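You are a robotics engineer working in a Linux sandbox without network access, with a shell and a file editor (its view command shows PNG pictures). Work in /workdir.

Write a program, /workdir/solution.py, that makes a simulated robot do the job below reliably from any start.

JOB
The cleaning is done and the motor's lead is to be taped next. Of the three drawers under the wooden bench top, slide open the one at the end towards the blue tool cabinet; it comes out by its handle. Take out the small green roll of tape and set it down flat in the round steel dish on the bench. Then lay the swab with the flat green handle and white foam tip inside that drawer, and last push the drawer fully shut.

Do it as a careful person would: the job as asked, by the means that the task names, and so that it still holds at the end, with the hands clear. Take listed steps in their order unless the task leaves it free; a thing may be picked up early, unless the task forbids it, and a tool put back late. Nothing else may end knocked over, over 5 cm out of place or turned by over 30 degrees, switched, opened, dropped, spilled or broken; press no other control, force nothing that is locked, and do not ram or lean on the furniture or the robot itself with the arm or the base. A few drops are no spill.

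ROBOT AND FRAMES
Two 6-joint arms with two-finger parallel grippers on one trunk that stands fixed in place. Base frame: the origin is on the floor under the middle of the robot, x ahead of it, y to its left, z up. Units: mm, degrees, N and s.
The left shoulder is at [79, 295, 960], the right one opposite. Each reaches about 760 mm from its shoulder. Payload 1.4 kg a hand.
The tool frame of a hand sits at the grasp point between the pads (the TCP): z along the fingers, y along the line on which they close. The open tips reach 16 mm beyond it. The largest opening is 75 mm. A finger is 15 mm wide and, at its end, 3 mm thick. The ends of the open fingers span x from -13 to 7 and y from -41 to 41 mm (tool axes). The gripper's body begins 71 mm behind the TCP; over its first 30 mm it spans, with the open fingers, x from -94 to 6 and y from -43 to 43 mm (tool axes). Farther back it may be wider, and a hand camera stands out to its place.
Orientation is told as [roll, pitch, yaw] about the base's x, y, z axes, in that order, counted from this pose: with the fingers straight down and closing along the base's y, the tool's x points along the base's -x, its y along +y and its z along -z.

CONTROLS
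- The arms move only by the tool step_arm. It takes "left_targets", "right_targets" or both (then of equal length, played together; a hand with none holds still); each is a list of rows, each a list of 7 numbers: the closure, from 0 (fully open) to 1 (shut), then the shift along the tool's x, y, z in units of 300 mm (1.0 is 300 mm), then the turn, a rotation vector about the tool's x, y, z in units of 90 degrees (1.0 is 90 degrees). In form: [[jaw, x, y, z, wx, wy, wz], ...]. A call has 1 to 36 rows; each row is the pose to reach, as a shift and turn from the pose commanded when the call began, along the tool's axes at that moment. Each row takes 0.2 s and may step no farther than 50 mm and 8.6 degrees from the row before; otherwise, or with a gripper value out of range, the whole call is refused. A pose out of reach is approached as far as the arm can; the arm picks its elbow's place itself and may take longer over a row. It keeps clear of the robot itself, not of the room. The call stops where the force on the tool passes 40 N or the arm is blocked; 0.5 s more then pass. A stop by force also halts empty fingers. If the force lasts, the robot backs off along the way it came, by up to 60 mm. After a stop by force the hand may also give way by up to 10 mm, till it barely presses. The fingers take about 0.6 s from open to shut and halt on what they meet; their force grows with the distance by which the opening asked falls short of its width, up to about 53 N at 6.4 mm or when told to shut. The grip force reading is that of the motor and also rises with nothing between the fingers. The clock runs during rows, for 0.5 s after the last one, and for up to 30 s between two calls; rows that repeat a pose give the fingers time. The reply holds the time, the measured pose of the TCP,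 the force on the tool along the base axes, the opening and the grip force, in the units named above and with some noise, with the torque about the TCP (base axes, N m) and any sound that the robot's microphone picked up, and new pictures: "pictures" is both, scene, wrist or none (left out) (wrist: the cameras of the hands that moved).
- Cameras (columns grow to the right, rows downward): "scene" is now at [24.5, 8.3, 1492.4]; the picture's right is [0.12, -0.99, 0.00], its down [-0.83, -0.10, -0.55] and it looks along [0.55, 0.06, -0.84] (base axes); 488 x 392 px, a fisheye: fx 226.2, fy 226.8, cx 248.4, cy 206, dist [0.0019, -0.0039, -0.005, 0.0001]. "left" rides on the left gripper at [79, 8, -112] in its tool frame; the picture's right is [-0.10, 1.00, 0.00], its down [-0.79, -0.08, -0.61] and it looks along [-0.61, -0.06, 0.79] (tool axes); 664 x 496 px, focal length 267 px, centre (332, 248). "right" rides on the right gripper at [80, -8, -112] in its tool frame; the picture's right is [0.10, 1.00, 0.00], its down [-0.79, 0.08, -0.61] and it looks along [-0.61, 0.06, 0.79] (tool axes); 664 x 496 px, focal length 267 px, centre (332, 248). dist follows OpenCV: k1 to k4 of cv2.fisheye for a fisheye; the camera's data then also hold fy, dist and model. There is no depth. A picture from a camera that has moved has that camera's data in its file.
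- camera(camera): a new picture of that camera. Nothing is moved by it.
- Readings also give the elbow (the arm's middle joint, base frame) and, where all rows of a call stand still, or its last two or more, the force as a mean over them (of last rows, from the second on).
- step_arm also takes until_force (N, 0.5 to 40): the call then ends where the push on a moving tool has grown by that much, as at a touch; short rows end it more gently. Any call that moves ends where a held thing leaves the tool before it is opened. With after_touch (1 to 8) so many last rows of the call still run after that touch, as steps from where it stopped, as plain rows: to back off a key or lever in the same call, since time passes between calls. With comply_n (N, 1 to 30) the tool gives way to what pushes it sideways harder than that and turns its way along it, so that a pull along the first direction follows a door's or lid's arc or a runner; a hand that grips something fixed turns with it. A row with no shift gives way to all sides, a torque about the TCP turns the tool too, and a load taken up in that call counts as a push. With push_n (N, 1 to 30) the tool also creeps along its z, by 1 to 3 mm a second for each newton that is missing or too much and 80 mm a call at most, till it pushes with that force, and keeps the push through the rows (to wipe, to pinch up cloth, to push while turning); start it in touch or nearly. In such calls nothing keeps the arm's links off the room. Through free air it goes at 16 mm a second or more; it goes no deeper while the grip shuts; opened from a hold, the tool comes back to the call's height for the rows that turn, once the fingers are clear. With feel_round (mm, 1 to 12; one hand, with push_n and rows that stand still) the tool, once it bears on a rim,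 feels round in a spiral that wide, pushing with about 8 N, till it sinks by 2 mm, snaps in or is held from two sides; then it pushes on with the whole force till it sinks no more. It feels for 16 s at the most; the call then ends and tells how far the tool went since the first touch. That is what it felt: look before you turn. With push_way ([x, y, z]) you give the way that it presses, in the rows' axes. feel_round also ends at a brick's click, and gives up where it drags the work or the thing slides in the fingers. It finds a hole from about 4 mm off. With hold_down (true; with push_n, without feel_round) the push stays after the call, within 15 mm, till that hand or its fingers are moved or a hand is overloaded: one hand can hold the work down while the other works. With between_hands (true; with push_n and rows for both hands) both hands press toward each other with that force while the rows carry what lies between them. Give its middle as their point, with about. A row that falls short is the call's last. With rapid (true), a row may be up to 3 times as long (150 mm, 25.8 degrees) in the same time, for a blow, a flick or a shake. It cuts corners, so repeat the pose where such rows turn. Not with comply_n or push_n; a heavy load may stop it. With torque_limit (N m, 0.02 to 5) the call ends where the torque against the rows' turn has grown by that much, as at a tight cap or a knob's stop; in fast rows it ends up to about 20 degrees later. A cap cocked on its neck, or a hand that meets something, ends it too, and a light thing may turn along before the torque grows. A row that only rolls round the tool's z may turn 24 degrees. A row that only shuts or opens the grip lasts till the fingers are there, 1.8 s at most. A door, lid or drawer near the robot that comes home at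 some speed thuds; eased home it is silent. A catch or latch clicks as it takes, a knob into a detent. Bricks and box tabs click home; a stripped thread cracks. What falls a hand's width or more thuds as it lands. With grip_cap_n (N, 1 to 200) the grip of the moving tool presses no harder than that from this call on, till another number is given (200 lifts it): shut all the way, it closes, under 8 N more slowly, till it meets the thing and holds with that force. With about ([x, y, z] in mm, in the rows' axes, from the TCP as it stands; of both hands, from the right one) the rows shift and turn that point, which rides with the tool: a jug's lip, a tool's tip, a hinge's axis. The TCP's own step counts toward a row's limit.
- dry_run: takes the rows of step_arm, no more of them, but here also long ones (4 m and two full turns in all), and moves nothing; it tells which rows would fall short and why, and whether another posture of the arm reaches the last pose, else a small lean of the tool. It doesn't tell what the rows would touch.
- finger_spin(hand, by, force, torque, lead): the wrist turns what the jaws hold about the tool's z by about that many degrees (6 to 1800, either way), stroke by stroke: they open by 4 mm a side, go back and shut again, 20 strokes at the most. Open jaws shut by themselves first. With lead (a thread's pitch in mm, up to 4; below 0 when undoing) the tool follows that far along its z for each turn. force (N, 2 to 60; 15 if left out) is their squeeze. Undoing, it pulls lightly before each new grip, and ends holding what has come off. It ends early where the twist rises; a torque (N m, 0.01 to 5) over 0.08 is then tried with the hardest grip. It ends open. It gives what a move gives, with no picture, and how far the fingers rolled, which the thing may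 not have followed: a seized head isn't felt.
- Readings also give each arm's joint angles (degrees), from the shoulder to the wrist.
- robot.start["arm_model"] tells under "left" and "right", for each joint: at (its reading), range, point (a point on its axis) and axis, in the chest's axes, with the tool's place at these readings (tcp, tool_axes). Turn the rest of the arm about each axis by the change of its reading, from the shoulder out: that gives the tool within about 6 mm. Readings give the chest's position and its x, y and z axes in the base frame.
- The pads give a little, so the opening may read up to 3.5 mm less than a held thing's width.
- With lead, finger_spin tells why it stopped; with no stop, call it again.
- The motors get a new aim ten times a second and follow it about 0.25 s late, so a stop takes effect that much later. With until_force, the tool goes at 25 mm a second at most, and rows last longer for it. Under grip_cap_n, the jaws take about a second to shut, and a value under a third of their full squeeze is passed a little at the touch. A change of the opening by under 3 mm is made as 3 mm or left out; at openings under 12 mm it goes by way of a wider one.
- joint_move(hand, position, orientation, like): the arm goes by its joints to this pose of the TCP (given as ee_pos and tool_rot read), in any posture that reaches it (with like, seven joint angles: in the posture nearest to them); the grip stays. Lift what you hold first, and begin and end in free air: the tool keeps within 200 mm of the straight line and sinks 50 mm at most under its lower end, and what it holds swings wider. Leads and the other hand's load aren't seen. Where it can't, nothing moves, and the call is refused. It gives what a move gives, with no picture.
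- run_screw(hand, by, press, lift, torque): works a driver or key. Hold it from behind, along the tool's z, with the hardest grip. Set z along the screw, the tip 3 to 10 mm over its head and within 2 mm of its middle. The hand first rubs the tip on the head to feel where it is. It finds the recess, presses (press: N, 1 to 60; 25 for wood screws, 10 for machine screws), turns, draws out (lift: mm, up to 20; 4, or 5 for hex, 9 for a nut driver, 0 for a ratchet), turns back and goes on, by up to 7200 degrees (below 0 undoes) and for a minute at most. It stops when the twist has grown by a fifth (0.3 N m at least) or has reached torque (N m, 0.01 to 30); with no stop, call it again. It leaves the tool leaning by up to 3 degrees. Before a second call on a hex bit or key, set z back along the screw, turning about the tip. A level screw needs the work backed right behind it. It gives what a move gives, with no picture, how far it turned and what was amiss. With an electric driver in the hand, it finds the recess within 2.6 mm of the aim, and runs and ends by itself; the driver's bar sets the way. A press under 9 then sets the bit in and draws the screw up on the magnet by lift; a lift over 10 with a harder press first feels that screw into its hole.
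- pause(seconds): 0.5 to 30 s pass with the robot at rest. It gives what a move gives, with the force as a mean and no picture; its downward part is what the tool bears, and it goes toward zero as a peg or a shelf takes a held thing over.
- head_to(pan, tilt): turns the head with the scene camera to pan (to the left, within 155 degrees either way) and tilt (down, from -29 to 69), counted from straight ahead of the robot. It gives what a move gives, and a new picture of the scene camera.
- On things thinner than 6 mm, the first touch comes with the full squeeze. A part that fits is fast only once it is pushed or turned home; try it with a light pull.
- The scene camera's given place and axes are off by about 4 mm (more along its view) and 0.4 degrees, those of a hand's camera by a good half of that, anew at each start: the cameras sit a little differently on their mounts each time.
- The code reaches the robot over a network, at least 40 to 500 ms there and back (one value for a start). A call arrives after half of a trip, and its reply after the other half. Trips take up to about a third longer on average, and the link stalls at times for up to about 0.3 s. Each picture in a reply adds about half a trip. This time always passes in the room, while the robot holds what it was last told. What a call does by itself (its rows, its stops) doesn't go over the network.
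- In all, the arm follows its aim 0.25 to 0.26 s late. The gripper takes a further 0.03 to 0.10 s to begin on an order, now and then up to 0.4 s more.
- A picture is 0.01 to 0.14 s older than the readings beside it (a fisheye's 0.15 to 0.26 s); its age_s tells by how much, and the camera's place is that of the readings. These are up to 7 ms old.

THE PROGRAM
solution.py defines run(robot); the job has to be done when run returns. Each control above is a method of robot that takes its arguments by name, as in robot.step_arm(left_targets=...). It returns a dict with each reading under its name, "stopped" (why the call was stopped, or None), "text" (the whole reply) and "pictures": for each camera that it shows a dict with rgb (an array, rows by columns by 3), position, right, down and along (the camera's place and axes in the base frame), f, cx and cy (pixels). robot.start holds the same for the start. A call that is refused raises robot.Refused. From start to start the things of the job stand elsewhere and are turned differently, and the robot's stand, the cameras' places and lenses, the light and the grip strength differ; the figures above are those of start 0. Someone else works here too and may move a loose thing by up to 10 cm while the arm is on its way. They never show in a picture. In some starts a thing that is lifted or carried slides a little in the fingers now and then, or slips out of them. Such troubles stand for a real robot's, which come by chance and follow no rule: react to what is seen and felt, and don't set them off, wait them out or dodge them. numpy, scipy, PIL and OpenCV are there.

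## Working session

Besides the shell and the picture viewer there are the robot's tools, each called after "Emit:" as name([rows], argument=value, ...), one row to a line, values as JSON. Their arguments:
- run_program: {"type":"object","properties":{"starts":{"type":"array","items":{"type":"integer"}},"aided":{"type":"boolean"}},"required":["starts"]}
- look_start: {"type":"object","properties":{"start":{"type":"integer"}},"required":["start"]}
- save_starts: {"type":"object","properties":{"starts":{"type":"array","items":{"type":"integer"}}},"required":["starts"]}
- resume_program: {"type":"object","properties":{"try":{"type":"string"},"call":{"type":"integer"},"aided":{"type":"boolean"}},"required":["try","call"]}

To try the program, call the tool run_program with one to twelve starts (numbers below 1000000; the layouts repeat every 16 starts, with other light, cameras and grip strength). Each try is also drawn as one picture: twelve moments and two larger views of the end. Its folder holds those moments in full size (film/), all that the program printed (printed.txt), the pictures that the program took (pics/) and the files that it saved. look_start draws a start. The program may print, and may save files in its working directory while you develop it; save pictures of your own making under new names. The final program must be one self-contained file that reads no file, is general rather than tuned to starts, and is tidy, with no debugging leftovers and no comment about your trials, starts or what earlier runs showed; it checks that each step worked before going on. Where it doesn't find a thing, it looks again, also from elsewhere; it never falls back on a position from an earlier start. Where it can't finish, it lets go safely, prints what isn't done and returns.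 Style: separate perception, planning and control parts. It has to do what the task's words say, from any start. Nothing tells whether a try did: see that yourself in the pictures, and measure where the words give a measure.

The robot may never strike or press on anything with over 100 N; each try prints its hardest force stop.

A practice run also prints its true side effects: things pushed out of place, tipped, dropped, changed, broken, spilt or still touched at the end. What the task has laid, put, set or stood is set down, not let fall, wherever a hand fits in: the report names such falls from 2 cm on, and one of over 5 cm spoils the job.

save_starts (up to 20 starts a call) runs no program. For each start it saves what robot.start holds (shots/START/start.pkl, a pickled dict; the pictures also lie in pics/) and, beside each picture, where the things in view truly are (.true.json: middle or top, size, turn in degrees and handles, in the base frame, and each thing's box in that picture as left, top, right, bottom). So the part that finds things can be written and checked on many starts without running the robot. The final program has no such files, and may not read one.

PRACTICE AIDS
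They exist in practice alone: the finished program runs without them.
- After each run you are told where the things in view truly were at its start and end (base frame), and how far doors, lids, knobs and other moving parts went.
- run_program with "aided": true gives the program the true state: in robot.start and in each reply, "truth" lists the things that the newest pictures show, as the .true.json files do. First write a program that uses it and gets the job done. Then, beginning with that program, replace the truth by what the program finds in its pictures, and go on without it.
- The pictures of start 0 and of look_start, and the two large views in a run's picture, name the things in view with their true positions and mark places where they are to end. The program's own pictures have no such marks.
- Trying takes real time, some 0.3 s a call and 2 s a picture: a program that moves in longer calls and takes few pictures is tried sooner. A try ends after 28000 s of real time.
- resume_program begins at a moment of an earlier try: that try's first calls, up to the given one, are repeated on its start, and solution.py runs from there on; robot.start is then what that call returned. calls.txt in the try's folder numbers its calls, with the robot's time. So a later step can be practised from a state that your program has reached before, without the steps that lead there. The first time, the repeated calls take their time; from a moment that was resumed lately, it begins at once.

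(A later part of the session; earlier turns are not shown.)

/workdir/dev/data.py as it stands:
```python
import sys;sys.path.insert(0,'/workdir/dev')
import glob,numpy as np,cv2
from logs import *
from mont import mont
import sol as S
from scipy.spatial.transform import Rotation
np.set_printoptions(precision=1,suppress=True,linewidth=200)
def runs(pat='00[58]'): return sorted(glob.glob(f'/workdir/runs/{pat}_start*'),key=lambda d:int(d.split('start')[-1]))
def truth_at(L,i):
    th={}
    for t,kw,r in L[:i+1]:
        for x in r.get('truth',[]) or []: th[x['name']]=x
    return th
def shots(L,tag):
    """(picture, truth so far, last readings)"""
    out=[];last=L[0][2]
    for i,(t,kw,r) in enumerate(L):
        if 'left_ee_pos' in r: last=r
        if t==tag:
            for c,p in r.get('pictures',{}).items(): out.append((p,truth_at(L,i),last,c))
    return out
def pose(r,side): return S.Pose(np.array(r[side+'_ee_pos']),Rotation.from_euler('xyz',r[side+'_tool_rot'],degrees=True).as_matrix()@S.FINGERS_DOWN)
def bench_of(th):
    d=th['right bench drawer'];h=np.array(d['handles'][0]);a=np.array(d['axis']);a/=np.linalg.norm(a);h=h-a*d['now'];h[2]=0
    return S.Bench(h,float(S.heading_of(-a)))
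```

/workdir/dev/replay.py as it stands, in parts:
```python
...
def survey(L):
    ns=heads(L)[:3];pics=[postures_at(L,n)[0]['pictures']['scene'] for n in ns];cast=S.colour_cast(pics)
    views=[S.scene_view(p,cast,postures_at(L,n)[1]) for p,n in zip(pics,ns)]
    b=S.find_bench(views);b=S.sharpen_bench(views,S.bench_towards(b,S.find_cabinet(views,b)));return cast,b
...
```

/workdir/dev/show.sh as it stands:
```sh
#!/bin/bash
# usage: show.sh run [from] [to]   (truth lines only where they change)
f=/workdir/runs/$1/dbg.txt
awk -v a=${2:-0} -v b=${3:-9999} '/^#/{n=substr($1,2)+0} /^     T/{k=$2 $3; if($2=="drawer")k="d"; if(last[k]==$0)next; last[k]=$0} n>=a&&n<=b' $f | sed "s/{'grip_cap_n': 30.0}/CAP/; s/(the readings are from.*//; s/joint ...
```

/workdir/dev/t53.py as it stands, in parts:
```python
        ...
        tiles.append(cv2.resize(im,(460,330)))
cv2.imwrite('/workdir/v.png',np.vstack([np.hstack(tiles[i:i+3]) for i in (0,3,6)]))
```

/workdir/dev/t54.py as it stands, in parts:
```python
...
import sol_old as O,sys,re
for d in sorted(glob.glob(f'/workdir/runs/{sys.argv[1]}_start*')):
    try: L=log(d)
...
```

```bash
cd /workdir; dev/show.sh 038_start19 47 265 | grep -v "^#.* pause\|joint_move\|head_to" | cut -c1-170
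```

```text
#47 t=113.5 l n=11 p=[625.3 17.2 893.4] F=[-8.4 5.4 -2.5] o=71.0 g=0.0   ['heard: thud']
     T tape [587.0 -56.0 725.0] 179.0 0
DROP
SETBACK the left arm was stopped on its way
#50 t=124.3 l n=36 p=[-63.0 612.5 994.3] F=[-1.1 5.6 1.1] o=71.0 g=0.1   
#51 t=126.0 l n=6 p=[-124.0 521.7 1001.2] F=[-0.9 1.8 0.2] o=71.0 g=0.1   
OPENED 306.38
LOCATED tape [625.6 -57.  677. ] 0.0 [650.7 399.7 800. ]
STROKE right 328.0
#53 t=142.8 r n=30 p=[364.1 -237.9 727.0] F=[-1.5 -1.1 3.8] o=74.9 g=0.2   
#54 t=143.9 r n=2 p=[354.3 -231.5 721.7] F=[0.9 -2.0 -0.4] o=74.9 g=0.1   
#56 camera {'camera': 'right'} 
   fit front_outline 0.8 0.96 [ 0.3  0.8 -0.2 -0.6 -0.   0.5  0.   0.  -0.2]
HANDLE [-2.  -4.   1.4] [ 0.9  2.8 -0.6]
#57 t=148.7 r n=2 p=[347.0 -234.7 723.6] F=[-2.2 1.1 0.3] o=47.7 g=0.1   
#58 t=149.5 r n=1 p=[358.6 -236.7 724.9] F=[2.0 -2.4 -5.3] o=43.8 g=0.0   
#59 t=150.6 r n=2 p=[350.8 -235.9 722.2] F=[1.4 -0.9 0.1] o=43.8 g=0.0   
#60 t=151.6 r n=2 p=[354.7 -216.6 714.7] F=[0.3 -2.2 3.6] o=43.8 g=0.0   
#61 t=153.9 r n=9 p=[369.3 -200.1 703.2] F=[-1.6 -1.9 3.2] o=43.8 g=0.0 {'until_force': 16.0}  
#62 t=156.6 r n=3 p=[371.0 -200.0 702.7] F=[-0.3 -0.1 3.1] o=8.6 g=37.0 CAP  
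     T drawer 307.7
#63 t=162.3 r n=26 p=[353.5 -218.2 702.2] F=[8.3 11.3 0.3] o=8.6 g=37.2 {'until_force': 18.0}  
     T drawer 330.0
     T tape [571.0 -72.0 725.0] 179.0 0
#64 t=163.1 r n=1 p=[355.5 -217.5 702.4] F=[1.5 0.0 -0.3] o=8.6 g=37.0   
#65 t=164.7 r n=3 p=[353.7 -216.9 702.3] F=[2.1 1.1 -0.6] o=43.7 g=0.1 CAP  
#66 t=166.3 r n=5 p=[344.2 -252.5 725.5] F=[0.9 0.7 -1.6] o=43.7 g=0.1   
#67 t=173.1 r n=29 p=[-120.4 -517.8 1004.0] F=[1.8 2.3 -2.7] o=43.7 g=0.1   
OPENED 329.62
LOCATED tape [607.5 -75.3 677. ] 0.0 [650.9 399.9 800. ]
TAKE -23.0/40.0 right t35.0 h15 [596.5 -54.4 684.4] hov[ 0.  0. 70.] peek34 goal=False q=[25.7 73.3 61.2 11.  -6.1  8.8]
#69 t=187.2 r n=22 p=[328.9 -208.9 1004.3] F=[-1.5 -1.0 -0.9] o=39.7 g=0.1   
#70 t=190.8 r n=15 p=[603.4 -49.8 774.6] F=[-12.3 -6.6 1.9] o=39.7 g=0.1   
#72 camera {'camera': 'right'} 
   fit tape_outline 0.25 0.46 [-0.3 -2.9  0.4 -2.6  0.5  3.   0.   0.   0. ]
   fit tape_outline 0.31 0.49 [ 0.8 -1.   0.7 -2.5  0.7  2.7  0.7  0.1  0. ]
SETBACK the tape is not where it was
#73 t=208.0 r n=36 p=[-90.5 -554.9 1007.1] F=[3.2 3.7 -4.6] o=39.7 g=0.1   
#74 t=209.4 r n=4 p=[-121.4 -519.4 1004.6] F=[2.9 1.2 -1.3] o=39.7 g=0.0   
OPENED 329.62
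LOCATED tape [608.1 -75.  677. ] 0.0 [651.  399.7 800. ]
TAKE -23.0/40.0 right t35.0 h15 [597.1 -54.1 684.4] hov[ 0.  0. 70.] peek34 goal=False q=[25.7 73.5 60.8 11.2 -6.1  8.8]
#76 t=224.4 r n=22 p=[328.6 -210.7 1004.3] F=[-1.9 -0.7 -0.9] o=39.7 g=0.1   
#77 t=228.0 r n=15 p=[603.7 -50.4 774.1] F=[-4.6 -2.2 2.1] o=39.7 g=0.0   
#79 camera {'camera': 'right'} 
   fit tape_outline 0.23 0.41 [ 1.7 -3.2  0.2 -2.5 -0.   1.3  0.   0.   0. ]
   fit tape_outline 0.31 0.53 [ 0.9 -1.   0.7 -2.5  0.8  2.7  0.7  0.   0. ]
SETBACK the tape is not where it was
#80 t=246.2 r n=36 p=[-90.3 -554.9 1008.1] F=[2.0 4.4 -3.6] o=39.7 g=0.1   
#81 t=247.6 r n=4 p=[-121.0 -518.8 1004.7] F=[2.3 0.3 -1.0] o=39.7 g=0.1   
OPENED 331.62
#85 t=255.5 l n=10 p=[59.0 583.3 1003.9] F=[-1.7 -6.5 -4.3] o=71.0 g=0.0   
#86 t=258.1 r n=10 p=[58.8 -583.3 1003.9] F=[0.2 3.5 -1.6] o=39.7 g=0.0   
#88 t=262.6 l n=10 p=[-119.7 516.2 1003.2] F=[0.6 -1.9 -1.6] o=71.0 g=0.0   
#89 t=265.2 r n=10 p=[-120.9 -517.7 1003.4] F=[3.8 2.3 -2.7] o=39.7 g=0.0   
#90 t=270.9 r n=22 p=[325.9 -203.2 1004.5] F=[-3.7 -1.5 -1.7] o=39.7 g=0.1   
#91 t=274.1 r n=13 p=[567.5 -14.7 919.7] F=[-7.3 -4.6 -0.6] o=39.7 g=0.1   
#93 camera {'camera': 'right'} 
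#94 t=285.3 r n=29 p=[-32.7 -556.5 974.9] F=[2.2 4.8 -3.4] o=39.7 g=0.0   
#95 t=287.1 r n=6 p=[-122.1 -519.1 998.7] F=[1.0 -1.0 -2.8] o=39.7 g=0.0   
#96 t=294.2 l n=30 p=[505.7 138.5 937.4] F=[0.0 0.6 0.2] o=71.0 g=0.0   
#97 t=296.8 l n=10 p=[393.7 -81.3 918.3] F=[-1.1 2.8 0.1] o=71.0 g=0.0   
#99 camera {'camera': 'left'} 
#100 t=306.3 l n=33 p=[-12.7 615.7 995.2] F=[-0.2 2.6 0.8] o=71.0 g=0.1   
#101 t=308.4 l n=7 p=[-123.7 520.4 1001.3] F=[-0.4 2.2 0.6] o=71.0 g=0.1   
#102 t=316.6 l n=36 p=[655.5 190.0 920.4] F=[-5.1 0.8 1.8] o=71.0 g=0.0   
#103 t=317.5 l n=2 p=[655.9 178.8 919.2] F=[-8.2 3.1 -0.6] o=71.0 g=0.1   
#105 camera {'camera': 'left'} 
#106 t=327.5 l n=36 p=[-118.4 532.3 999.9] F=[-1.3 2.6 1.6] o=71.0 g=0.1   
#107 t=328.5 l n=2 p=[-123.7 521.7 1000.9] F=[-1.8 3.0 2.7] o=71.0 g=0.0   
#108 t=335.5 l n=29 p=[546.0 335.2 917.0] F=[-2.8 0.9 0.8] o=71.0 g=0.0   
#110 camera {'camera': 'left'} 
LOCATED tape [607.6 -75.5 677. ] 0.0 [650.9 399.2 800. ]
#111 t=344.6 l n=29 p=[-123.6 521.5 1001.8] F=[-3.0 6.3 2.3] o=71.0 g=0.0   
TAKE -23.0/40.0 right t35.0 h15 [596.6 -54.6 684.4] hov[ 0.  0. 70.] peek34 goal=False q=[25.6 73.3 61.2 11.  -6.1  8.7]
#112 t=362.4 r n=36 p=[620.3 -105.1 821.7] F=[-10.9 -3.9 0.6] o=39.7 g=0.1   
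#113 t=363.9 r n=5 p=[605.0 -52.1 775.6] F=[-8.8 -4.5 2.5] o=39.7 g=0.1   
#115 camera {'camera': 'right'} 
   fit tape_outline 0.28 0.49 [-0.  -3.1  0.4 -2.6  0.6  2.5  0.   0.   0. ]
   fit tape_outline 0.33 0.49 [ 0.5 -1.1  0.2 -1.9  0.5  2.2 -0.1 -0.5  0. ]
SETBACK the tape is not where it was
#116 t=379.9 r n=36 p=[-91.8 -555.4 1006.8] F=[1.0 2.0 -1.1] o=39.7 g=0.0   
#117 t=381.3 r n=4 p=[-120.7 -519.7 1002.7] F=[2.7 2.9 -2.9] o=39.7 g=0.0   
OPENED 331.62
#121 t=389.1 l n=10 p=[58.0 583.9 1003.4] F=[-0.3 -4.1 -2.7] o=71.0 g=0.1   
#122 t=391.8 r n=10 p=[58.6 -583.5 1003.5] F=[-0.4 2.9 -2.6] o=39.7 g=0.2   
#124 t=396.1 l n=10 p=[-120.3 516.9 1003.6] F=[4.4 -3.7 -2.8] o=71.0 g=0.1   
#125 t=398.8 r n=10 p=[-120.9 -518.1 1004.0] F=[3.3 2.0 -2.1] o=39.7 g=0.0   
#126 t=404.4 r n=22 p=[326.7 -203.8 1005.7] F=[0.8 -0.5 0.3] o=39.7 g=0.1   
#127 t=407.6 r n=13 p=[568.5 -15.7 917.7] F=[-4.8 -3.5 -0.8] o=39.7 g=0.0   
#129 camera {'camera': 'right'} 
#130 t=418.9 r n=31 p=[-64.4 -561.8 1004.1] F=[1.7 0.9 -1.6] o=39.7 g=0.0   
#131 t=420.4 r n=5 p=[-120.9 -517.9 1004.5] F=[0.4 0.0 -0.2] o=39.7 g=0.0   
#132 t=427.5 l n=30 p=[505.3 139.1 939.6] F=[-9.7 3.5 -1.9] o=71.0 g=0.1   
#133 t=430.1 l n=10 p=[392.9 -81.4 916.8] F=[-1.9 2.4 0.3] o=71.0 g=0.2   
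#135 camera {'camera': 'left'} 
#136 t=439.5 l n=33 p=[-13.0 615.5 995.2] F=[-1.2 6.5 3.3] o=71.0 g=0.0   
#137 t=441.5 l n=7 p=[-123.1 521.5 1001.3] F=[-3.4 5.9 3.3] o=71.0 g=0.1   
#138 t=449.9 l n=36 p=[657.2 189.2 923.0] F=[-8.8 2.0 -0.3] o=71.0 g=0.1   
#139 t=450.9 l n=2 p=[655.5 178.5 919.9] F=[-7.6 1.8 -1.2] o=71.0 g=0.1   
#141 camera {'camera': 'left'} 
#142 t=460.8 l n=36 p=[-118.9 532.5 999.6] F=[-1.6 2.3 1.9] o=71.0 g=0.1   
#143 t=461.8 l n=2 p=[-124.6 522.2 1001.8] F=[-2.2 3.5 1.2] o=71.0 g=0.0   
#144 t=468.7 l n=29 p=[545.3 335.8 917.2] F=[-3.4 -1.2 -0.3] o=71.0 g=0.0   
#146 camera {'camera': 'left'} 
LOCATED tape [605.1 -74.6 677. ] 0.0 [649.6 399.5 800. ]
#147 t=477.7 l n=29 p=[-123.6 521.1 1000.9] F=[-2.2 3.8 1.4] o=71.0 g=0.0   
TAKE -23.0/40.0 right t25.0 h45 [586.2 -61.  685.2] hov[ 0.  0. 70.] peek34 goal=False q=[ 23.3  80.9  41.2  34.5   9.  -19.8]
#148 t=489.1 r n=22 p=[330.1 -216.1 1004.9] F=[-2.5 -1.6 -1.4] o=39.7 g=0.0   
#149 t=492.7 r n=15 p=[593.7 -57.7 777.0] F=[-9.6 -3.5 0.9] o=39.7 g=0.0   
#151 camera {'camera': 'right'} 
   fit tape_outline 0.26 0.45 [ 4.5 -1.1  0.4 -1.7 -0.3  0.9  0.   0.   0. ]
   fit tape_outline 0.59 0.88 [ 1.3 -0.6  0.8 -2.8 -0.   3.9 -0.2  0.1  0. ]
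SEEN tape [568.  -70.5 729.8] -0.02 [ 4.6 -2.1  2.7]
#152 t=502.6 r n=16 p=[548.1 -56.3 806.5] F=[7.7 2.2 -1.8] o=39.7 g=0.1   
#153 t=504.0 r n=4 p=[547.2 -57.0 771.0] F=[-7.1 -3.7 3.1] o=39.7 g=0.1   
#154 t=504.8 r n=1 p=[553.2 -55.0 774.4] F=[5.3 2.4 -0.7] o=39.7 g=0.1   
#155 t=505.6 r n=1 p=[548.3 -59.2 769.9] F=[-1.4 -0.6 1.5] o=39.7 g=0.1   
#156 t=506.6 r n=2 p=[547.4 -56.7 770.4] F=[7.6 3.8 -1.7] o=39.7 g=0.1   
#158 camera {'camera': 'right'} 
   fit tape_outline 0.71 0.93 [-0.1  0.   0.  -0.1 -0.3 -0.3  0.   0.   0. ]
SEEN tape [567.1 -72.6 729.1] -0.02 [ 4.5 -2.   2.7]
#159 t=510.8 r n=3 p=[548.6 -59.4 763.9] F=[2.1 0.6 1.7] o=39.7 g=0.1   
#160 t=511.8 r n=1 p=[550.6 -55.3 758.8] F=[-10.6 -5.2 1.4] o=39.7 g=0.1   
#161 t=512.8 r n=2 p=[548.2 -59.9 750.0] F=[1.8 1.9 -0.2] o=39.7 g=0.0   
#162 t=513.6 r n=1 p=[547.0 -58.1 744.3] F=[-2.7 -1.5 1.2] o=39.7 g=0.1   
#163 t=514.4 r n=1 p=[549.3 -60.1 737.0] F=[-0.5 1.0 0.9] o=39.7 g=0.1   
#164 t=515.2 r n=1 p=[552.8 -55.2 735.4] F=[-3.1 -2.2 2.9] o=39.7 g=0.0   
#165 t=516.2 r n=2 p=[553.8 -57.5 734.3] F=[2.8 1.7 5.4] o=39.7 g=0.1   
     T drawer 329.9
OFFSET -2.84 [  3.4 -20.    4.6]
#166 t=518.4 r n=3 p=[557.3 -58.3 734.3] F=[-2.2 -1.4 5.1] o=15.5 g=25.9 CAP  
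     T tape [579.0 -73.0 726.0] -175.0 2
#167 t=520.0 r n=5 p=[549.2 -56.5 772.8] F=[4.4 0.4 -2.7] o=15.4 g=31.7   
     T tape [570.0 -73.0 762.0] -175.0 2
#168 t=521.3 r n=3 p=[551.1 -60.0 809.5] F=[5.7 3.4 -3.8] o=15.2 g=30.6   
     T tape [571.0 -73.0 798.0] -175.0 3
PUT -23.0/40.0 right t25.0 h-15 [470.1 -88.3 685.2] hov[ 0.  0. 70.] peek34 goal=False q=[ 30.   56.6  92.9  12.2 -17.4  42.2]
#169 t=529.4 r n=12 p=[442.3 -84.1 812.7] F=[4.1 1.8 -2.2] o=15.0 g=30.4   
     T tape [442.0 -111.0 801.0] 126.0 1
#170 t=531.0 r n=5 p=[434.9 -87.5 771.8] F=[0.2 0.0 2.3] o=15.0 g=30.6   
     T tape [435.0 -115.0 762.0] 125.0 1
#171 t=532.2 r n=3 p=[434.5 -89.2 747.2] F=[0.8 1.4 1.6] o=15.0 g=30.2   
     T tape [434.0 -115.0 737.0] 126.0 1
#172 t=533.2 r n=2 p=[439.4 -86.7 742.1] F=[-2.4 -0.6 2.6] o=15.0 g=30.4   
     T tape [438.0 -112.0 732.0] 126.0 1
#173 t=534.2 r n=2 p=[433.6 -87.5 733.1] F=[-0.2 0.6 2.0] o=15.0 g=30.6   
     T tape [434.0 -114.0 723.0] 126.0 1
#174 t=535.2 r n=2 p=[439.3 -87.4 727.1] F=[-1.6 0.5 0.7] o=15.0 g=30.0   
     T tape [438.0 -113.0 717.0] 126.0 1
#175 t=536.2 r n=2 p=[436.4 -86.7 719.9] F=[-0.1 -0.4 2.1] o=15.0 g=30.6   
     T tape [437.0 -114.0 710.0] 126.0 1
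#176 t=537.2 r n=2 p=[439.8 -86.5 714.2] F=[-3.8 -2.6 2.6] o=15.0 g=30.5   
     T tape [439.0 -112.0 704.0] 126.0 1
#177 t=538.2 r n=2 p=[435.6 -86.8 706.9] F=[0.8 -0.2 2.1] o=15.0 g=30.5   
     T tape [436.0 -114.0 697.0] 126.0 1
#178 t=539.2 r n=2 p=[439.7 -86.8 702.2] F=[-3.8 -1.8 2.5] o=15.0 g=30.5   
     T tape [439.0 -112.0 692.0] 126.0 1
#179 t=540.2 r n=2 p=[434.2 -87.7 694.4] F=[-0.7 -1.2 3.9] o=15.0 g=30.4   
     T tape [435.0 -115.0 684.0] 126.0 1
LOWERED None
SETBACK the tape did not come to rest at its place
#180 t=542.8 r n=10 p=[437.4 -85.9 774.2] F=[-0.7 -0.4 -1.9] o=15.0 g=31.1   
     T drawer 330.0
     T tape [437.0 -113.0 763.0] 125.0 1
#181 t=544.2 r n=4 p=[444.1 -84.3 814.5] F=[-0.2 1.2 -4.6] o=15.0 g=30.7   
     T tape [443.0 -109.0 802.0] 126.0 1
PUT -23.0/40.0 right t25.0 h-45 [481.4 -92.5 685.2] hov[ 0.  0. 70.] peek34 goal=False q=[ 29.8  62.1  79.8  31.2 -24.1  73.3]
#182 t=551.5 r n=9 p=[451.4 -88.7 820.4] F=[-3.8 -1.3 -0.2] o=15.0 g=30.4   
     T tape [438.0 -110.0 809.0] 97.0 3
#183 t=552.9 r n=4 p=[445.7 -95.4 770.9] F=[0.4 0.9 1.9] o=15.0 g=31.2   
     T tape [432.0 -117.0 761.0] 95.0 2
#184 t=554.1 r n=3 p=[443.8 -96.5 746.7] F=[-2.3 -0.5 2.0] o=15.0 g=31.1   
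     T tape [430.0 -118.0 737.0] 96.0 3
#185 t=555.1 r n=2 p=[447.9 -91.6 741.1] F=[-1.7 -1.8 0.6] o=15.0 g=30.7   
     T tape [436.0 -115.0 731.0] 96.0 3
#186 t=556.1 r n=2 p=[444.8 -95.9 731.9] F=[-0.8 0.2 2.4] o=15.0 g=30.7   
     T tape [432.0 -117.0 722.0] 96.0 3
#187 t=557.1 r n=2 p=[447.8 -92.4 725.3] F=[-3.1 -3.3 1.6] o=15.0 g=30.3   
     T tape [435.0 -116.0 715.0] 96.0 2
#188 t=558.1 r n=2 p=[444.8 -96.9 716.2] F=[-1.5 -0.1 2.2] o=15.0 g=30.5   
     T tape [432.0 -118.0 707.0] 96.0 2
#189 t=559.1 r n=2 p=[448.7 -90.9 710.5] F=[-2.0 -2.1 -0.1] o=15.0 g=30.6   
     T tape [437.0 -114.0 700.0] 95.0 3
#190 t=560.1 r n=2 p=[445.4 -95.4 702.8] F=[0.3 0.6 1.5] o=15.0 g=30.1   
     T tape [433.0 -117.0 693.0] 96.0 2
#191 t=561.1 r n=2 p=[450.1 -93.7 696.9] F=[-3.9 -2.4 1.7] o=15.0 g=31.0   
     T tape [437.0 -115.0 687.0] 96.0 2
LOWERED None
SETBACK the tape did not come to rest at its place
#192 t=563.5 r n=9 p=[450.1 -91.5 776.4] F=[5.4 3.3 -3.1] o=15.0 g=31.0   
     T tape [437.0 -115.0 765.0] 95.0 2
#193 t=564.9 r n=4 p=[451.4 -88.1 822.9] F=[0.7 -0.2 -2.4] o=15.0 g=31.4   
     T tape [439.0 -111.0 811.0] 96.0 3
PUT -23.0/40.0 right t25.0 h-240 [ 449.8 -126.3  685.2] hov[ 0.  0. 70.] peek34 goal=False q=[  20.    59.4   85.6   39.7   24.6 -101. ]
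#194 t=574.9 r n=21 p=[419.1 -114.3 819.9] F=[-6.5 -1.7 -0.1] o=15.0 g=29.7   
     T tape [441.0 -102.0 813.0] -115.0 9
#195 t=576.5 r n=5 p=[415.4 -116.6 818.8] F=[-2.4 -1.2 0.2] o=15.0 g=29.9   
     T tape [433.0 -98.0 813.0] -99.0 10
#196 t=577.9 r n=4 p=[407.5 -119.3 771.9] F=[2.7 0.1 0.2] o=15.0 g=30.1   
     T tape [426.0 -102.0 765.0] -99.0 8
#197 t=579.1 r n=3 p=[407.8 -120.6 749.1] F=[-2.9 -0.1 2.3] o=15.0 g=30.3   
     T tape [426.0 -102.0 743.0] -99.0 8
#198 t=579.9 r n=1 p=[408.1 -121.4 741.3] F=[-0.7 0.2 0.8] o=15.0 g=30.2   
     T tape [426.0 -103.0 735.0] -99.0 8
#199 t=580.9 r n=2 p=[412.9 -120.0 735.1] F=[-3.8 -0.5 0.6] o=15.0 g=29.9   
     T tape [431.0 -102.0 729.0] -99.0 8
#200 t=582.0 r n=2 p=[406.6 -120.0 726.3] F=[-2.9 0.1 1.3] o=15.0 g=30.1   
     T tape [426.0 -103.0 720.0] -99.0 8
#201 t=583.0 r n=2 p=[411.9 -120.2 720.4] F=[-3.9 -0.4 1.9] o=15.0 g=29.4   
     T tape [430.0 -102.0 714.0] -99.0 8
#202 t=584.0 r n=2 p=[405.9 -120.6 711.5] F=[-2.5 -1.6 1.8] o=15.0 g=29.9   
     T tape [426.0 -104.0 705.0] -99.0 8
#203 t=585.0 r n=2 p=[414.8 -118.4 710.2] F=[-3.8 -0.9 3.4] o=15.0 g=30.3   
     T drawer 329.9
     T tape [433.0 -100.0 704.0] -99.0 9
#204 t=585.9 r n=2 p=[413.9 -116.4 709.1] F=[-0.3 -1.4 10.2] o=15.0 g=29.8   
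LOWERED -28.19
#205 t=587.0 r n=2 p=[414.0 -116.7 710.5] F=[-0.2 -0.9 -0.2] o=15.0 g=29.8   
#206 t=588.3 r n=3 p=[414.2 -116.8 710.3] F=[-0.8 -0.5 0.3] o=25.9 g=0.0 CAP  
     T tape [429.0 -99.0 692.0] -108.0 32
#207 t=590.3 r n=7 p=[409.9 -118.0 775.1] F=[1.0 -0.5 -3.2] o=25.9 g=0.2   
     T tape [429.0 -99.0 692.0] -109.0 32
#208 t=591.7 r n=4 p=[418.6 -117.0 821.6] F=[-0.1 -0.2 -3.4] o=25.9 g=0.1   
#209 t=598.6 r n=21 p=[206.5 -523.4 949.3] F=[1.0 -0.4 -0.7] o=25.9 g=0.0   
#210 t=602.7 r n=17 p=[-121.7 -518.9 1001.6] F=[1.2 1.7 -2.2] o=25.9 g=0.0   
OPENED 329.62
LOCATED tape [429.4 -97.3 677. ] 0.0 [648.6 398.8 800. ]
TAKE 0.0/75.0 left t20.0 h-45 [425.9 -93.8 684.8] hov[ 0.  0. 70.] peek34 goal=False q=[-47.2  72.4  58.2  29.4   0.7  -2. ]
#212 t=612.0 l n=31 p=[512.4 129.0 1003.1] F=[8.8 -3.5 3.6] o=75.0 g=0.0   
#213 t=615.8 l n=16 p=[433.2 -102.9 776.7] F=[-0.5 0.8 2.2] o=75.0 g=0.1   
#215 camera {'camera': 'left'} 
   fit tape_outline 0.26 0.36 [-1.4 -0.2 -0.5  0.3 -1.1  1.9  0.   0.   0. ]
   fit tape_outline 0.32 0.42 [-1.  -0.3 -0.3 -0.  -1.2  1.1  0.   0.4  0. ]
SETBACK the tape is not where it was
#216 t=629.5 l n=36 p=[116.6 653.7 1007.2] F=[1.8 8.2 3.0] o=75.0 g=0.1   
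#217 t=632.3 l n=11 p=[-123.2 519.4 1001.4] F=[-1.1 2.9 2.2] o=75.0 g=0.1   
OPENED 331.62
LOCATED tape [429.5 -97.2 677. ] 0.0 [648.6 398.8 800. ]
TAKE 0.0/75.0 left t20.0 h-75 [428.2 -92.4 684.8] hov[ 0.  0. 70.] peek34 goal=False q=[-46.   73.8  55.   33.5  -9.5  27.5]
#219 t=640.3 l n=25 p=[514.1 338.0 1011.9] F=[0.5 0.3 -0.3] o=75.0 g=0.1   
#220 t=645.6 l n=22 p=[436.0 -99.1 772.8] F=[-9.3 8.1 0.9] o=75.0 g=0.1   
#222 camera {'camera': 'left'} 
   fit tape_outline 0.33 0.48 [-2.2  1.6  0.1  0.5 -1.   1.1  0.   0.   0. ]
   fit tape_outline 0.31 0.41 [-1.1  0.1 -0.1 -0.1 -1.4  0.8 -0.2  0.6  0. ]
SETBACK the tape is not where it was
#223 t=658.3 l n=35 p=[120.5 651.6 1007.1] F=[1.2 7.3 3.3] o=75.0 g=0.1   
#224 t=661.1 l n=11 p=[-123.1 519.5 1002.0] F=[-0.3 0.8 0.2] o=75.0 g=0.0   
OPENED 331.62
#228 t=669.0 l n=10 p=[59.2 583.9 1003.5] F=[-1.5 -4.0 -3.0] o=75.0 g=0.1   
#229 t=671.7 r n=10 p=[58.6 -582.6 1003.1] F=[-0.2 2.0 -1.5] o=25.9 g=0.0   
#231 t=676.0 l n=10 p=[-121.0 518.9 1003.6] F=[2.8 -2.4 -2.7] o=75.0 g=0.0   
#232 t=678.7 r n=10 p=[-120.9 -517.3 1003.8] F=[3.0 1.7 -1.7] o=25.9 g=0.1   
#233 t=685.8 l n=30 p=[505.1 139.3 937.5] F=[-2.8 1.6 -0.4] o=75.0 g=0.1   
#234 t=688.4 l n=10 p=[394.1 -80.0 916.2] F=[-2.7 3.9 -0.6] o=75.0 g=0.0   
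#236 camera {'camera': 'left'} 
LOCATED tape [ 446.2 -137.4  677. ] 0.0 [648.8 399.  800. ]
#237 t=698.0 l n=33 p=[-12.2 615.2 994.9] F=[-1.0 7.1 2.3] o=75.0 g=0.1   
#238 t=700.0 l n=7 p=[-122.8 520.6 1001.9] F=[-2.0 3.4 0.8] o=75.0 g=0.1   
TAKE 0.0/75.0 left t25.0 h-75 [ 444.7 -132.   684.6] hov[ 0.  0. 70.] peek34 goal=False q=[-46.9  82.4  38.   37.2 -11.5  25.8]
#239 t=706.6 l n=26 p=[528.2 297.2 1005.5] F=[-13.4 -0.9 -6.0] o=75.0 g=0.0   
#240 t=711.4 l n=21 p=[450.6 -137.7 776.1] F=[-2.1 1.5 1.4] o=75.0 g=0.0   
#242 camera {'camera': 'left'} 
   fit tape_outline 0.28 0.41 [0.1 2.6 0.2 0.3 0.2 0.3 0.  0.  0. ]
   fit tape_outline 0.37 0.5 [ 0.2  0.6 -0.2 -0.5  0.1 -0.3 -0.   1.  -0. ]
SETBACK the tape is not where it was
#243 t=724.5 l n=36 p=[120.8 657.4 1005.6] F=[1.5 8.2 4.1] o=75.0 g=0.0   
#244 t=727.2 l n=11 p=[-122.6 520.5 1001.4] F=[-1.6 2.2 -0.2] o=75.0 g=0.1   
OPENED 331.62
#248 t=735.2 l n=10 p=[60.1 583.2 1002.7] F=[-0.8 -3.4 -2.6] o=75.0 g=0.1   
#249 t=737.8 r n=10 p=[58.2 -583.7 1003.9] F=[0.0 2.9 -2.6] o=25.9 g=0.1   
#251 t=742.1 l n=10 p=[-120.5 517.8 1003.6] F=[3.6 -1.8 -2.2] o=75.0 g=0.0   
#252 t=744.8 r n=10 p=[-121.7 -518.8 1004.2] F=[0.4 -1.6 0.5] o=25.9 g=0.0   
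#253 t=751.8 l n=30 p=[506.2 138.5 937.8] F=[-7.9 3.0 -1.8] o=75.0 g=0.1   
#254 t=754.5 l n=10 p=[393.2 -80.3 914.6] F=[-4.2 4.8 -3.2] o=75.0 g=0.0   
#256 camera {'camera': 'left'} 
LOCATED tape [ 446.1 -136.8  677. ] 0.0 [649.8 398.3 800. ]
#257 t=764.1 l n=33 p=[-13.3 615.8 993.3] F=[-1.2 5.8 2.0] o=75.0 g=0.1   
#258 t=766.1 l n=7 p=[-122.9 522.2 1001.5] F=[-1.1 2.4 0.8] o=75.0 g=0.0   
TAKE 0.0/75.0 left t25.0 h-75 [ 444.6 -131.4  684.6] hov[ 0.  0. 70.] peek34 goal=False q=[-46.9  82.2  38.5  36.9 -11.5  25.9]
#259 t=783.1 l n=26 p=[528.8 298.6 1006.7] F=[4.9 0.3 3.6] o=75.0 g=0.1   
#260 t=787.9 l n=21 p=[451.3 -138.5 777.4] F=[-7.3 7.6 1.2] o=75.0 g=0.2   
#262 camera {'camera': 'left'} 
   fit tape_outline 0.34 0.46 [ 0.1  2.2 -0.3 -0.5 -0.3  0.   0.   0.   0. ]
   fit tape_outline 0.35 0.48 [-0.   0.6 -0.5 -1.   0.2  0.8  1.4  0.9  0. ]
SETBACK the tape is not where it was
SETBACK the tape is not where it was
#263 t=801.1 l n=36 p=[149.3 660.0 1004.8] F=[0.6 1.7 0.5] o=75.0 g=0.0   
#264 t=804.4 l n=12 p=[-123.5 520.8 1001.3] F=[-3.4 5.9 3.7] o=75.0 g=0.1   
CPU 155.6
```

```bash
cd /workdir; dev/show.sh 038_start17 44 85 | grep -v "^#.* pause\|joint_move\|head_to" | cut -c1-170; grep -n "40 N\|force" runs/038_start17/dbg.txt | cut -c1-260 | head
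```

```text
#44 t=106.8 l n=3 p=[345.5 293.7 832.7] F=[1.0 0.1 -2.9] o=69.4 g=0.0   
     T tape [339.0 303.0 677.0] 61.0 0
DROP
SETBACK the left arm was stopped on its way
#47 t=116.4 l n=27 p=[-123.6 518.8 1005.0] F=[0.4 -0.2 0.6] o=69.4 g=0.0   
OPENED 288.12
LOCATED tape [335.3 311.9 677. ] 0.0 [694.3  77.6 800. ]
TAKE 0.0/75.0 left t25.0 h75 [333.8 306.5 684.6] hov[ 0.  0. 70.] peek34 goal=False q=[ -4.9  38.1 137.6  -0.4  24.6 -78.9]
#49 t=126.3 l n=29 p=[346.6 304.7 763.4] F=[0.3 -0.1 2.3] o=75.0 g=0.1   
#51 camera {'camera': 'left'} 
   fit tape_outline 0.61 0.81 [ 0.1 -1.5 -0.3  0.2 -0.9  0.1  0.   0.   0. ]
SEEN tape [339.3 299.9 681.8] 0.0 [ 0.5 -5.3 -1. ]
#52 t=132.3 l n=4 p=[337.5 293.5 760.2] F=[4.7 0.1 -2.7] o=75.0 g=0.1   
     T tape [266.0 289.0 677.0] 65.0 0
#53 t=134.5 l n=7 p=[333.4 297.3 720.8] F=[-2.9 0.6 2.1] o=75.0 g=0.0   
#54 t=135.7 l n=2 p=[342.9 292.4 725.7] F=[-0.1 1.2 -3.1] o=75.0 g=0.0   
#55 t=136.9 l n=2 p=[336.7 295.0 721.8] F=[-0.5 -0.2 2.2] o=75.0 g=0.0   
#57 camera {'camera': 'left'} 
   fit tape_outline 0.05 0.15 [-0.9  1.6  1.1 -2.2 -0.7 -0.3  0.   0.   0. ]
   fit tape_outline 0.07 0.15 [-0.4  0.6  1.3 -2.2  0.3 -0.9  0.6 -0.4  0. ]
SETBACK the tape is not where it was
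#58 t=143.7 l n=7 p=[343.5 292.9 762.9] F=[-0.2 0.4 -3.5] o=75.0 g=0.1   
#59 t=150.4 l n=29 p=[-122.4 517.3 1006.0] F=[1.3 1.1 2.0] o=75.0 g=0.1   
OPENED 288.12
LOCATED tape [263.1 297.7 677. ] 0.0 [694.2  77.6 800. ]
TAKE 0.0/75.0 left t-5.0 h-60 [262.5 298.8 686.1] hov[ 0.  0. 70.] peek70 goal=False q=[-12.6  38.3 142.1   3.    3.7  47.3]
#61 t=168.3 l n=21 p=[259.7 402.7 1010.9] F=[0.8 0.8 2.3] o=75.0 g=0.1   
#62 t=172.3 l n=16 p=[274.8 293.4 761.1] F=[-1.0 0.0 2.1] o=75.0 g=0.1   
#64 camera {'camera': 'left'} 
   fit tape_outline 0.8 1.0 [-1.7 -0.8  0.2  0.3 -0.6  0.6  0.   0.   0. ]
SEEN tape [266.3 290.2 672.9] 0.0 [-5.9 -2.7  0.6]
#65 t=178.4 l n=8 p=[266.0 292.5 753.1] F=[0.3 -0.6 -1.5] o=75.0 g=0.1   
#67 camera {'camera': 'left'} 
   fit tape_outline 0.72 0.91 [ 1.  -1.2  0.2  0.1 -0.2  1.3  0.   0.   0. ]
SEEN tape [267.1 288.4 675.5] 0.0 [-3.9 -5.2  0.9]
#68 t=184.2 l n=7 p=[265.2 289.3 717.3] F=[-0.4 0.3 3.2] o=75.0 g=0.0   
#69 t=185.4 l n=2 p=[272.2 288.7 710.0] F=[-3.0 1.9 1.5] o=75.0 g=0.0   
#70 t=186.6 l n=2 p=[264.4 289.3 702.0] F=[-0.9 0.5 2.8] o=75.0 g=0.0   
#71 t=187.8 l n=2 p=[273.4 288.8 694.8] F=[-1.3 0.1 4.3] o=75.0 g=0.1   
     T tape [268.0 289.0 677.0] 66.0 0
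#72 t=189.0 l n=2 p=[263.4 288.7 686.1] F=[-1.0 1.9 3.4] o=75.0 g=0.1   
     T tape [268.0 290.0 677.0] 66.0 0
#73 t=190.2 l n=2 p=[265.4 289.7 683.6] F=[-4.7 -0.1 12.1] o=74.8 g=0.0   
#74 t=191.5 l n=2 p=[264.9 289.7 681.8] F=[-1.3 -4.2 22.2] o=74.5 g=0.1   
#75 t=192.5 l n=1 p=[264.6 289.8 681.5] F=[-1.5 -6.8 23.2] o=74.5 g=0.1   
     T drawer 296.3
OFFSET -3.18 [-3.1  1.5  5.7]
#76 t=193.9 l n=3 p=[264.4 289.3 683.6] F=[-1.1 -1.9 6.6] o=74.9 g=0.1   
#77 t=195.9 l n=3 p=[267.1 289.3 683.2] F=[0.0 -0.3 4.6] o=61.2 g=28.4 CAP  
     T tape [269.0 291.0 678.0] 66.0 0
#78 t=198.2 l n=8 p=[266.0 290.2 718.4] F=[2.1 -1.4 -2.6] o=61.2 g=28.6   
     T tape [268.0 290.0 711.0] 67.0 1
#79 t=200.4 l n=7 p=[272.8 286.7 756.7] F=[0.6 0.5 -2.0] o=61.2 g=28.8   
     T tape [274.0 288.0 748.0] 66.0 2
PUT 0.0/75.0 left t0.0 h-30 [430.4 107.6 818.5] hov[ 0.  0. 70.] peek34 goal=False q=[-27.7  49.3  71.5  59.3   0.    2.3]
#80 t=209.8 l n=17 p=[435.3 106.7 900.2] F=[-5.5 3.5 -1.8] o=60.8 g=25.7   
     T tape [442.0 118.0 892.0] 99.0 1
#81 t=211.6 l n=5 p=[429.5 109.1 851.7] F=[1.3 -0.5 0.7] o=60.1 g=26.3   
     T tape [436.0 120.0 844.0] 103.0 3
#82 t=213.0 l n=3 p=[427.9 107.7 829.1] F=[0.0 0.1 0.9] o=60.1 g=27.1   
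     T tape [435.0 120.0 822.0] 103.0 3
#83 t=214.2 l n=2 p=[428.7 110.2 819.4] F=[0.8 -0.2 1.1] o=60.1 g=26.3   
     T tape [435.0 120.0 812.0] 103.0 3
#84 t=215.2 l n=1 p=[428.0 107.6 815.5] F=[1.4 -0.1 5.0] o=59.8 g=25.3   
     T tape [435.0 120.0 810.0] 104.0 0
#85 t=216.2 l n=1 p=[429.2 109.8 815.0] F=[4.8 -3.1 7.3] o=59.8 g=25.4   
64:#15 t=42.0 l n=8 p=[477.6, 242.4, 713.8] F=[-1.4, 0.4, 3.3] o=43.9 g=0.0 {'until_force': 16.0}  
566:#110 t=269.1 l n=2 p=[424.1, 112.0, 837.6] F=[0.3, -0.7, -0.1] o=72.7 g=0.1  stopped in row 2 (left hand): the force on the tool passed its limit at 40 N (the readings are from after the stop); the commanded pose is now the measured one ['stopped in row 2 
860:#163 t=407.3 l n=8 p=[243.2, 446.2, 689.5] F=[-1.3, 1.5, -1.6] o=45.2 g=0.2 {'until_force': 16.0}  
885:#168 t=426.5 l n=36 p=[460.1, 234.8, 710.5] F=[-4.0, 3.3, 10.6] o=9.1 g=35.6 {'until_force': 15.0}  
890:#169 t=431.0 l n=36 p=[463.8, 228.7, 713.1] F=[-0.4, 0.9, -0.1] o=9.1 g=35.8 {'until_force': 18.0} stopped in row 18 (left hand): the force on the tool changed by as much as was asked; the commanded pose now lies on the row's line, as far along as the tool
895:#170 t=435.4 l n=36 p=[464.0, 228.4, 712.9] F=[1.4, 2.9, -1.8] o=9.1 g=35.5 {'until_force': 21.0} stopped in row 18 (left hand): the force on the tool changed by as much as was asked; the commanded pose now lies on the row's line, as far along as the tool 
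900:#171 t=437.9 l n=9 p=[464.9, 226.7, 713.4] F=[-9.8, 7.5, 5.3] o=9.1 g=35.5 {'until_force': 30.0}  
```

```bash
cd /workdir; dev/show.sh 038_start17 86 116 | grep -v "^#.* pause\|joint_move\|head_to" | cut -c1-170
```

```text
#86 t=217.2 l n=1 p=[428.6 108.7 814.1] F=[1.3 0.4 9.5] o=59.8 g=25.1   
     T tape [435.0 120.0 809.0] 104.0 0
LOWERED -4.4
#87 t=218.3 l n=2 p=[428.0 109.5 816.6] F=[3.0 -2.0 0.8] o=59.7 g=29.0   
     T tape [435.0 120.0 810.0] 104.0 0
#88 t=219.9 l n=3 p=[427.9 109.8 816.5] F=[0.9 0.0 0.8] o=72.7 g=0.0 CAP  
     T tape [435.0 120.0 809.0] 104.0 0
#89 t=221.6 l n=4 p=[430.7 108.7 853.6] F=[-2.3 0.1 -2.7] o=72.7 g=0.1   
#90 t=223.4 l n=5 p=[436.0 105.3 903.5] F=[7.5 -3.9 0.2] o=72.7 g=0.0   
#91 t=232.3 l n=28 p=[-71.2 559.6 1019.7] F=[-1.5 5.1 3.4] o=72.7 g=0.1   
#92 t=234.3 l n=6 p=[-122.0 514.9 1003.2] F=[3.1 -2.7 -1.7] o=72.7 g=0.2   
OPENED 290.12
LOCATED tape [427.5 129.1 809.5] 0.0 [694.1  77.4 800. ]
TAKE 0.0/75.0 left t50.0 h-30 [420.4 133.2 815. ] hov[-16.3   9.4  70. ] peek55 goal=False q=[-23.1  17.6 141.8 -29.2  -5.3   4.4]
#94 t=243.3 l n=25 p=[427.8 230.8 1008.9] F=[3.7 0.7 3.0] o=72.7 g=0.0   
#95 t=245.9 l n=9 p=[411.4 140.3 901.2] F=[-1.7 1.0 2.3] o=72.7 g=0.0   
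#97 camera {'camera': 'left'} 
   fit tape_outline 0.73 0.96 [-0.3 -1.9 -0.7  0.7 -1.  -1.1  0.   0.   0. ]
SEEN tape [433.  109.  828.1] 0.0 [-1.  -6.8 -2.4]
#98 t=251.8 l n=2 p=[410.3 120.8 905.4] F=[3.6 0.7 0.3] o=72.7 g=0.0   
#99 t=253.8 l n=6 p=[429.3 112.1 892.1] F=[-2.5 2.0 -0.3] o=72.7 g=0.0   
#100 t=255.0 l n=2 p=[423.7 113.2 885.0] F=[-2.4 1.0 0.8] o=72.7 g=0.0   
#101 t=256.2 l n=2 p=[429.0 112.7 893.1] F=[0.5 0.2 -4.3] o=72.7 g=0.0   
#102 t=257.4 l n=2 p=[426.8 113.0 888.9] F=[-0.3 0.1 2.2] o=72.7 g=0.1   
#104 camera {'camera': 'left'} 
   fit tape_outline 0.7 0.9 [-0.2 -0.  -0.1 -0.3 -0.   0.3  0.   0.   0. ]
SEEN tape [430.7 107.8 830.1] 0.0 [-1.4 -6.8 -2.6]
#105 t=262.9 l n=3 p=[421.8 109.9 868.7] F=[2.5 0.3 1.8] o=72.7 g=0.2   
#106 t=264.1 l n=2 p=[422.7 112.2 861.2] F=[-0.4 -1.2 1.2] o=72.7 g=0.0   
#107 t=265.3 l n=2 p=[421.8 111.2 852.1] F=[1.0 0.3 2.3] o=72.7 g=0.0   
#108 t=266.7 l n=2 p=[423.5 113.2 844.1] F=[-0.2 -0.3 0.7] o=72.7 g=0.1   
#109 t=267.9 l n=2 p=[422.1 111.3 837.1] F=[-1.0 0.8 3.5] o=72.7 g=0.1   
#110 t=269.1 l n=2 p=[424.1 112.0 837.6] F=[0.3 -0.7 -0.1] o=72.7 g=0.1  stopped in row 2 (left hand): the force on the tool passed its limit at 40 N 
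OFFSET 2.02 [ 0.8 -0.4 10.8]
#111 t=271.1 l n=3 p=[424.0 112.0 837.5] F=[0.2 0.9 1.1] o=59.4 g=28.3 CAP  
     T tape [434.0 120.0 810.0] 104.0 0
#112 t=273.1 l n=6 p=[424.9 111.2 871.6] F=[1.1 0.8 -3.8] o=59.4 g=27.8   
     T tape [435.0 119.0 842.0] 104.0 0
#113 t=275.3 l n=7 p=[404.6 124.1 901.9] F=[3.4 -2.9 -3.4] o=59.4 g=28.0   
     T tape [414.0 131.0 872.0] 104.0 1
PUT 0.0/75.0 left t50.0 h-15 [686.2  79.5 817. ] hov[-18.1   4.9  70. ] peek70 goal=True q=[-20.2  67.   50.   13.1   4.   -3.3]
     T tape [413.0 131.0 871.0] 104.0 2
#115 t=280.4 l n=15 p=[672.6 80.6 910.5] F=[-9.9 3.6 -1.1] o=59.4 g=27.7   
     T tape [679.0 87.0 878.0] 120.0 2
```

```bash
cd /workdir; cat > dev/t55.py <<'E'
from replay import *
tiles=[]
for d,ns in (('038_start19',(72,115,151,215,222,242)),('038_start18',(55,)),('035_start45',(50,61))):
    L=log('/workdir/runs/'+d)
    for n in ns:
        c=[(t,kw,r) for t,kw,r in L if kw.get('n',0)>=n and t in('camera','head_to') and (t=='camera' or n==50)][0]
        im=bgr(list(c[2]['pictures'].values())[0])
        if n==50: im=im[150:300,150:350]
        im=cv2.resize(np.clip((im/255.)**0.7*255,0,255).astype('uint8'),(531,397));cv2.putText(im,f"{d} {c[1]['n']}",(5,22),0,0.7,(0,0,255),2);tiles.append(im)
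cv2.imwrite('/workdir/v.png',np.vstack([np.hstack(tiles[i:i+3]) for i in (0,3,6)]))
E
cd dev; python3 t55.py
```

```text
(no output)
```

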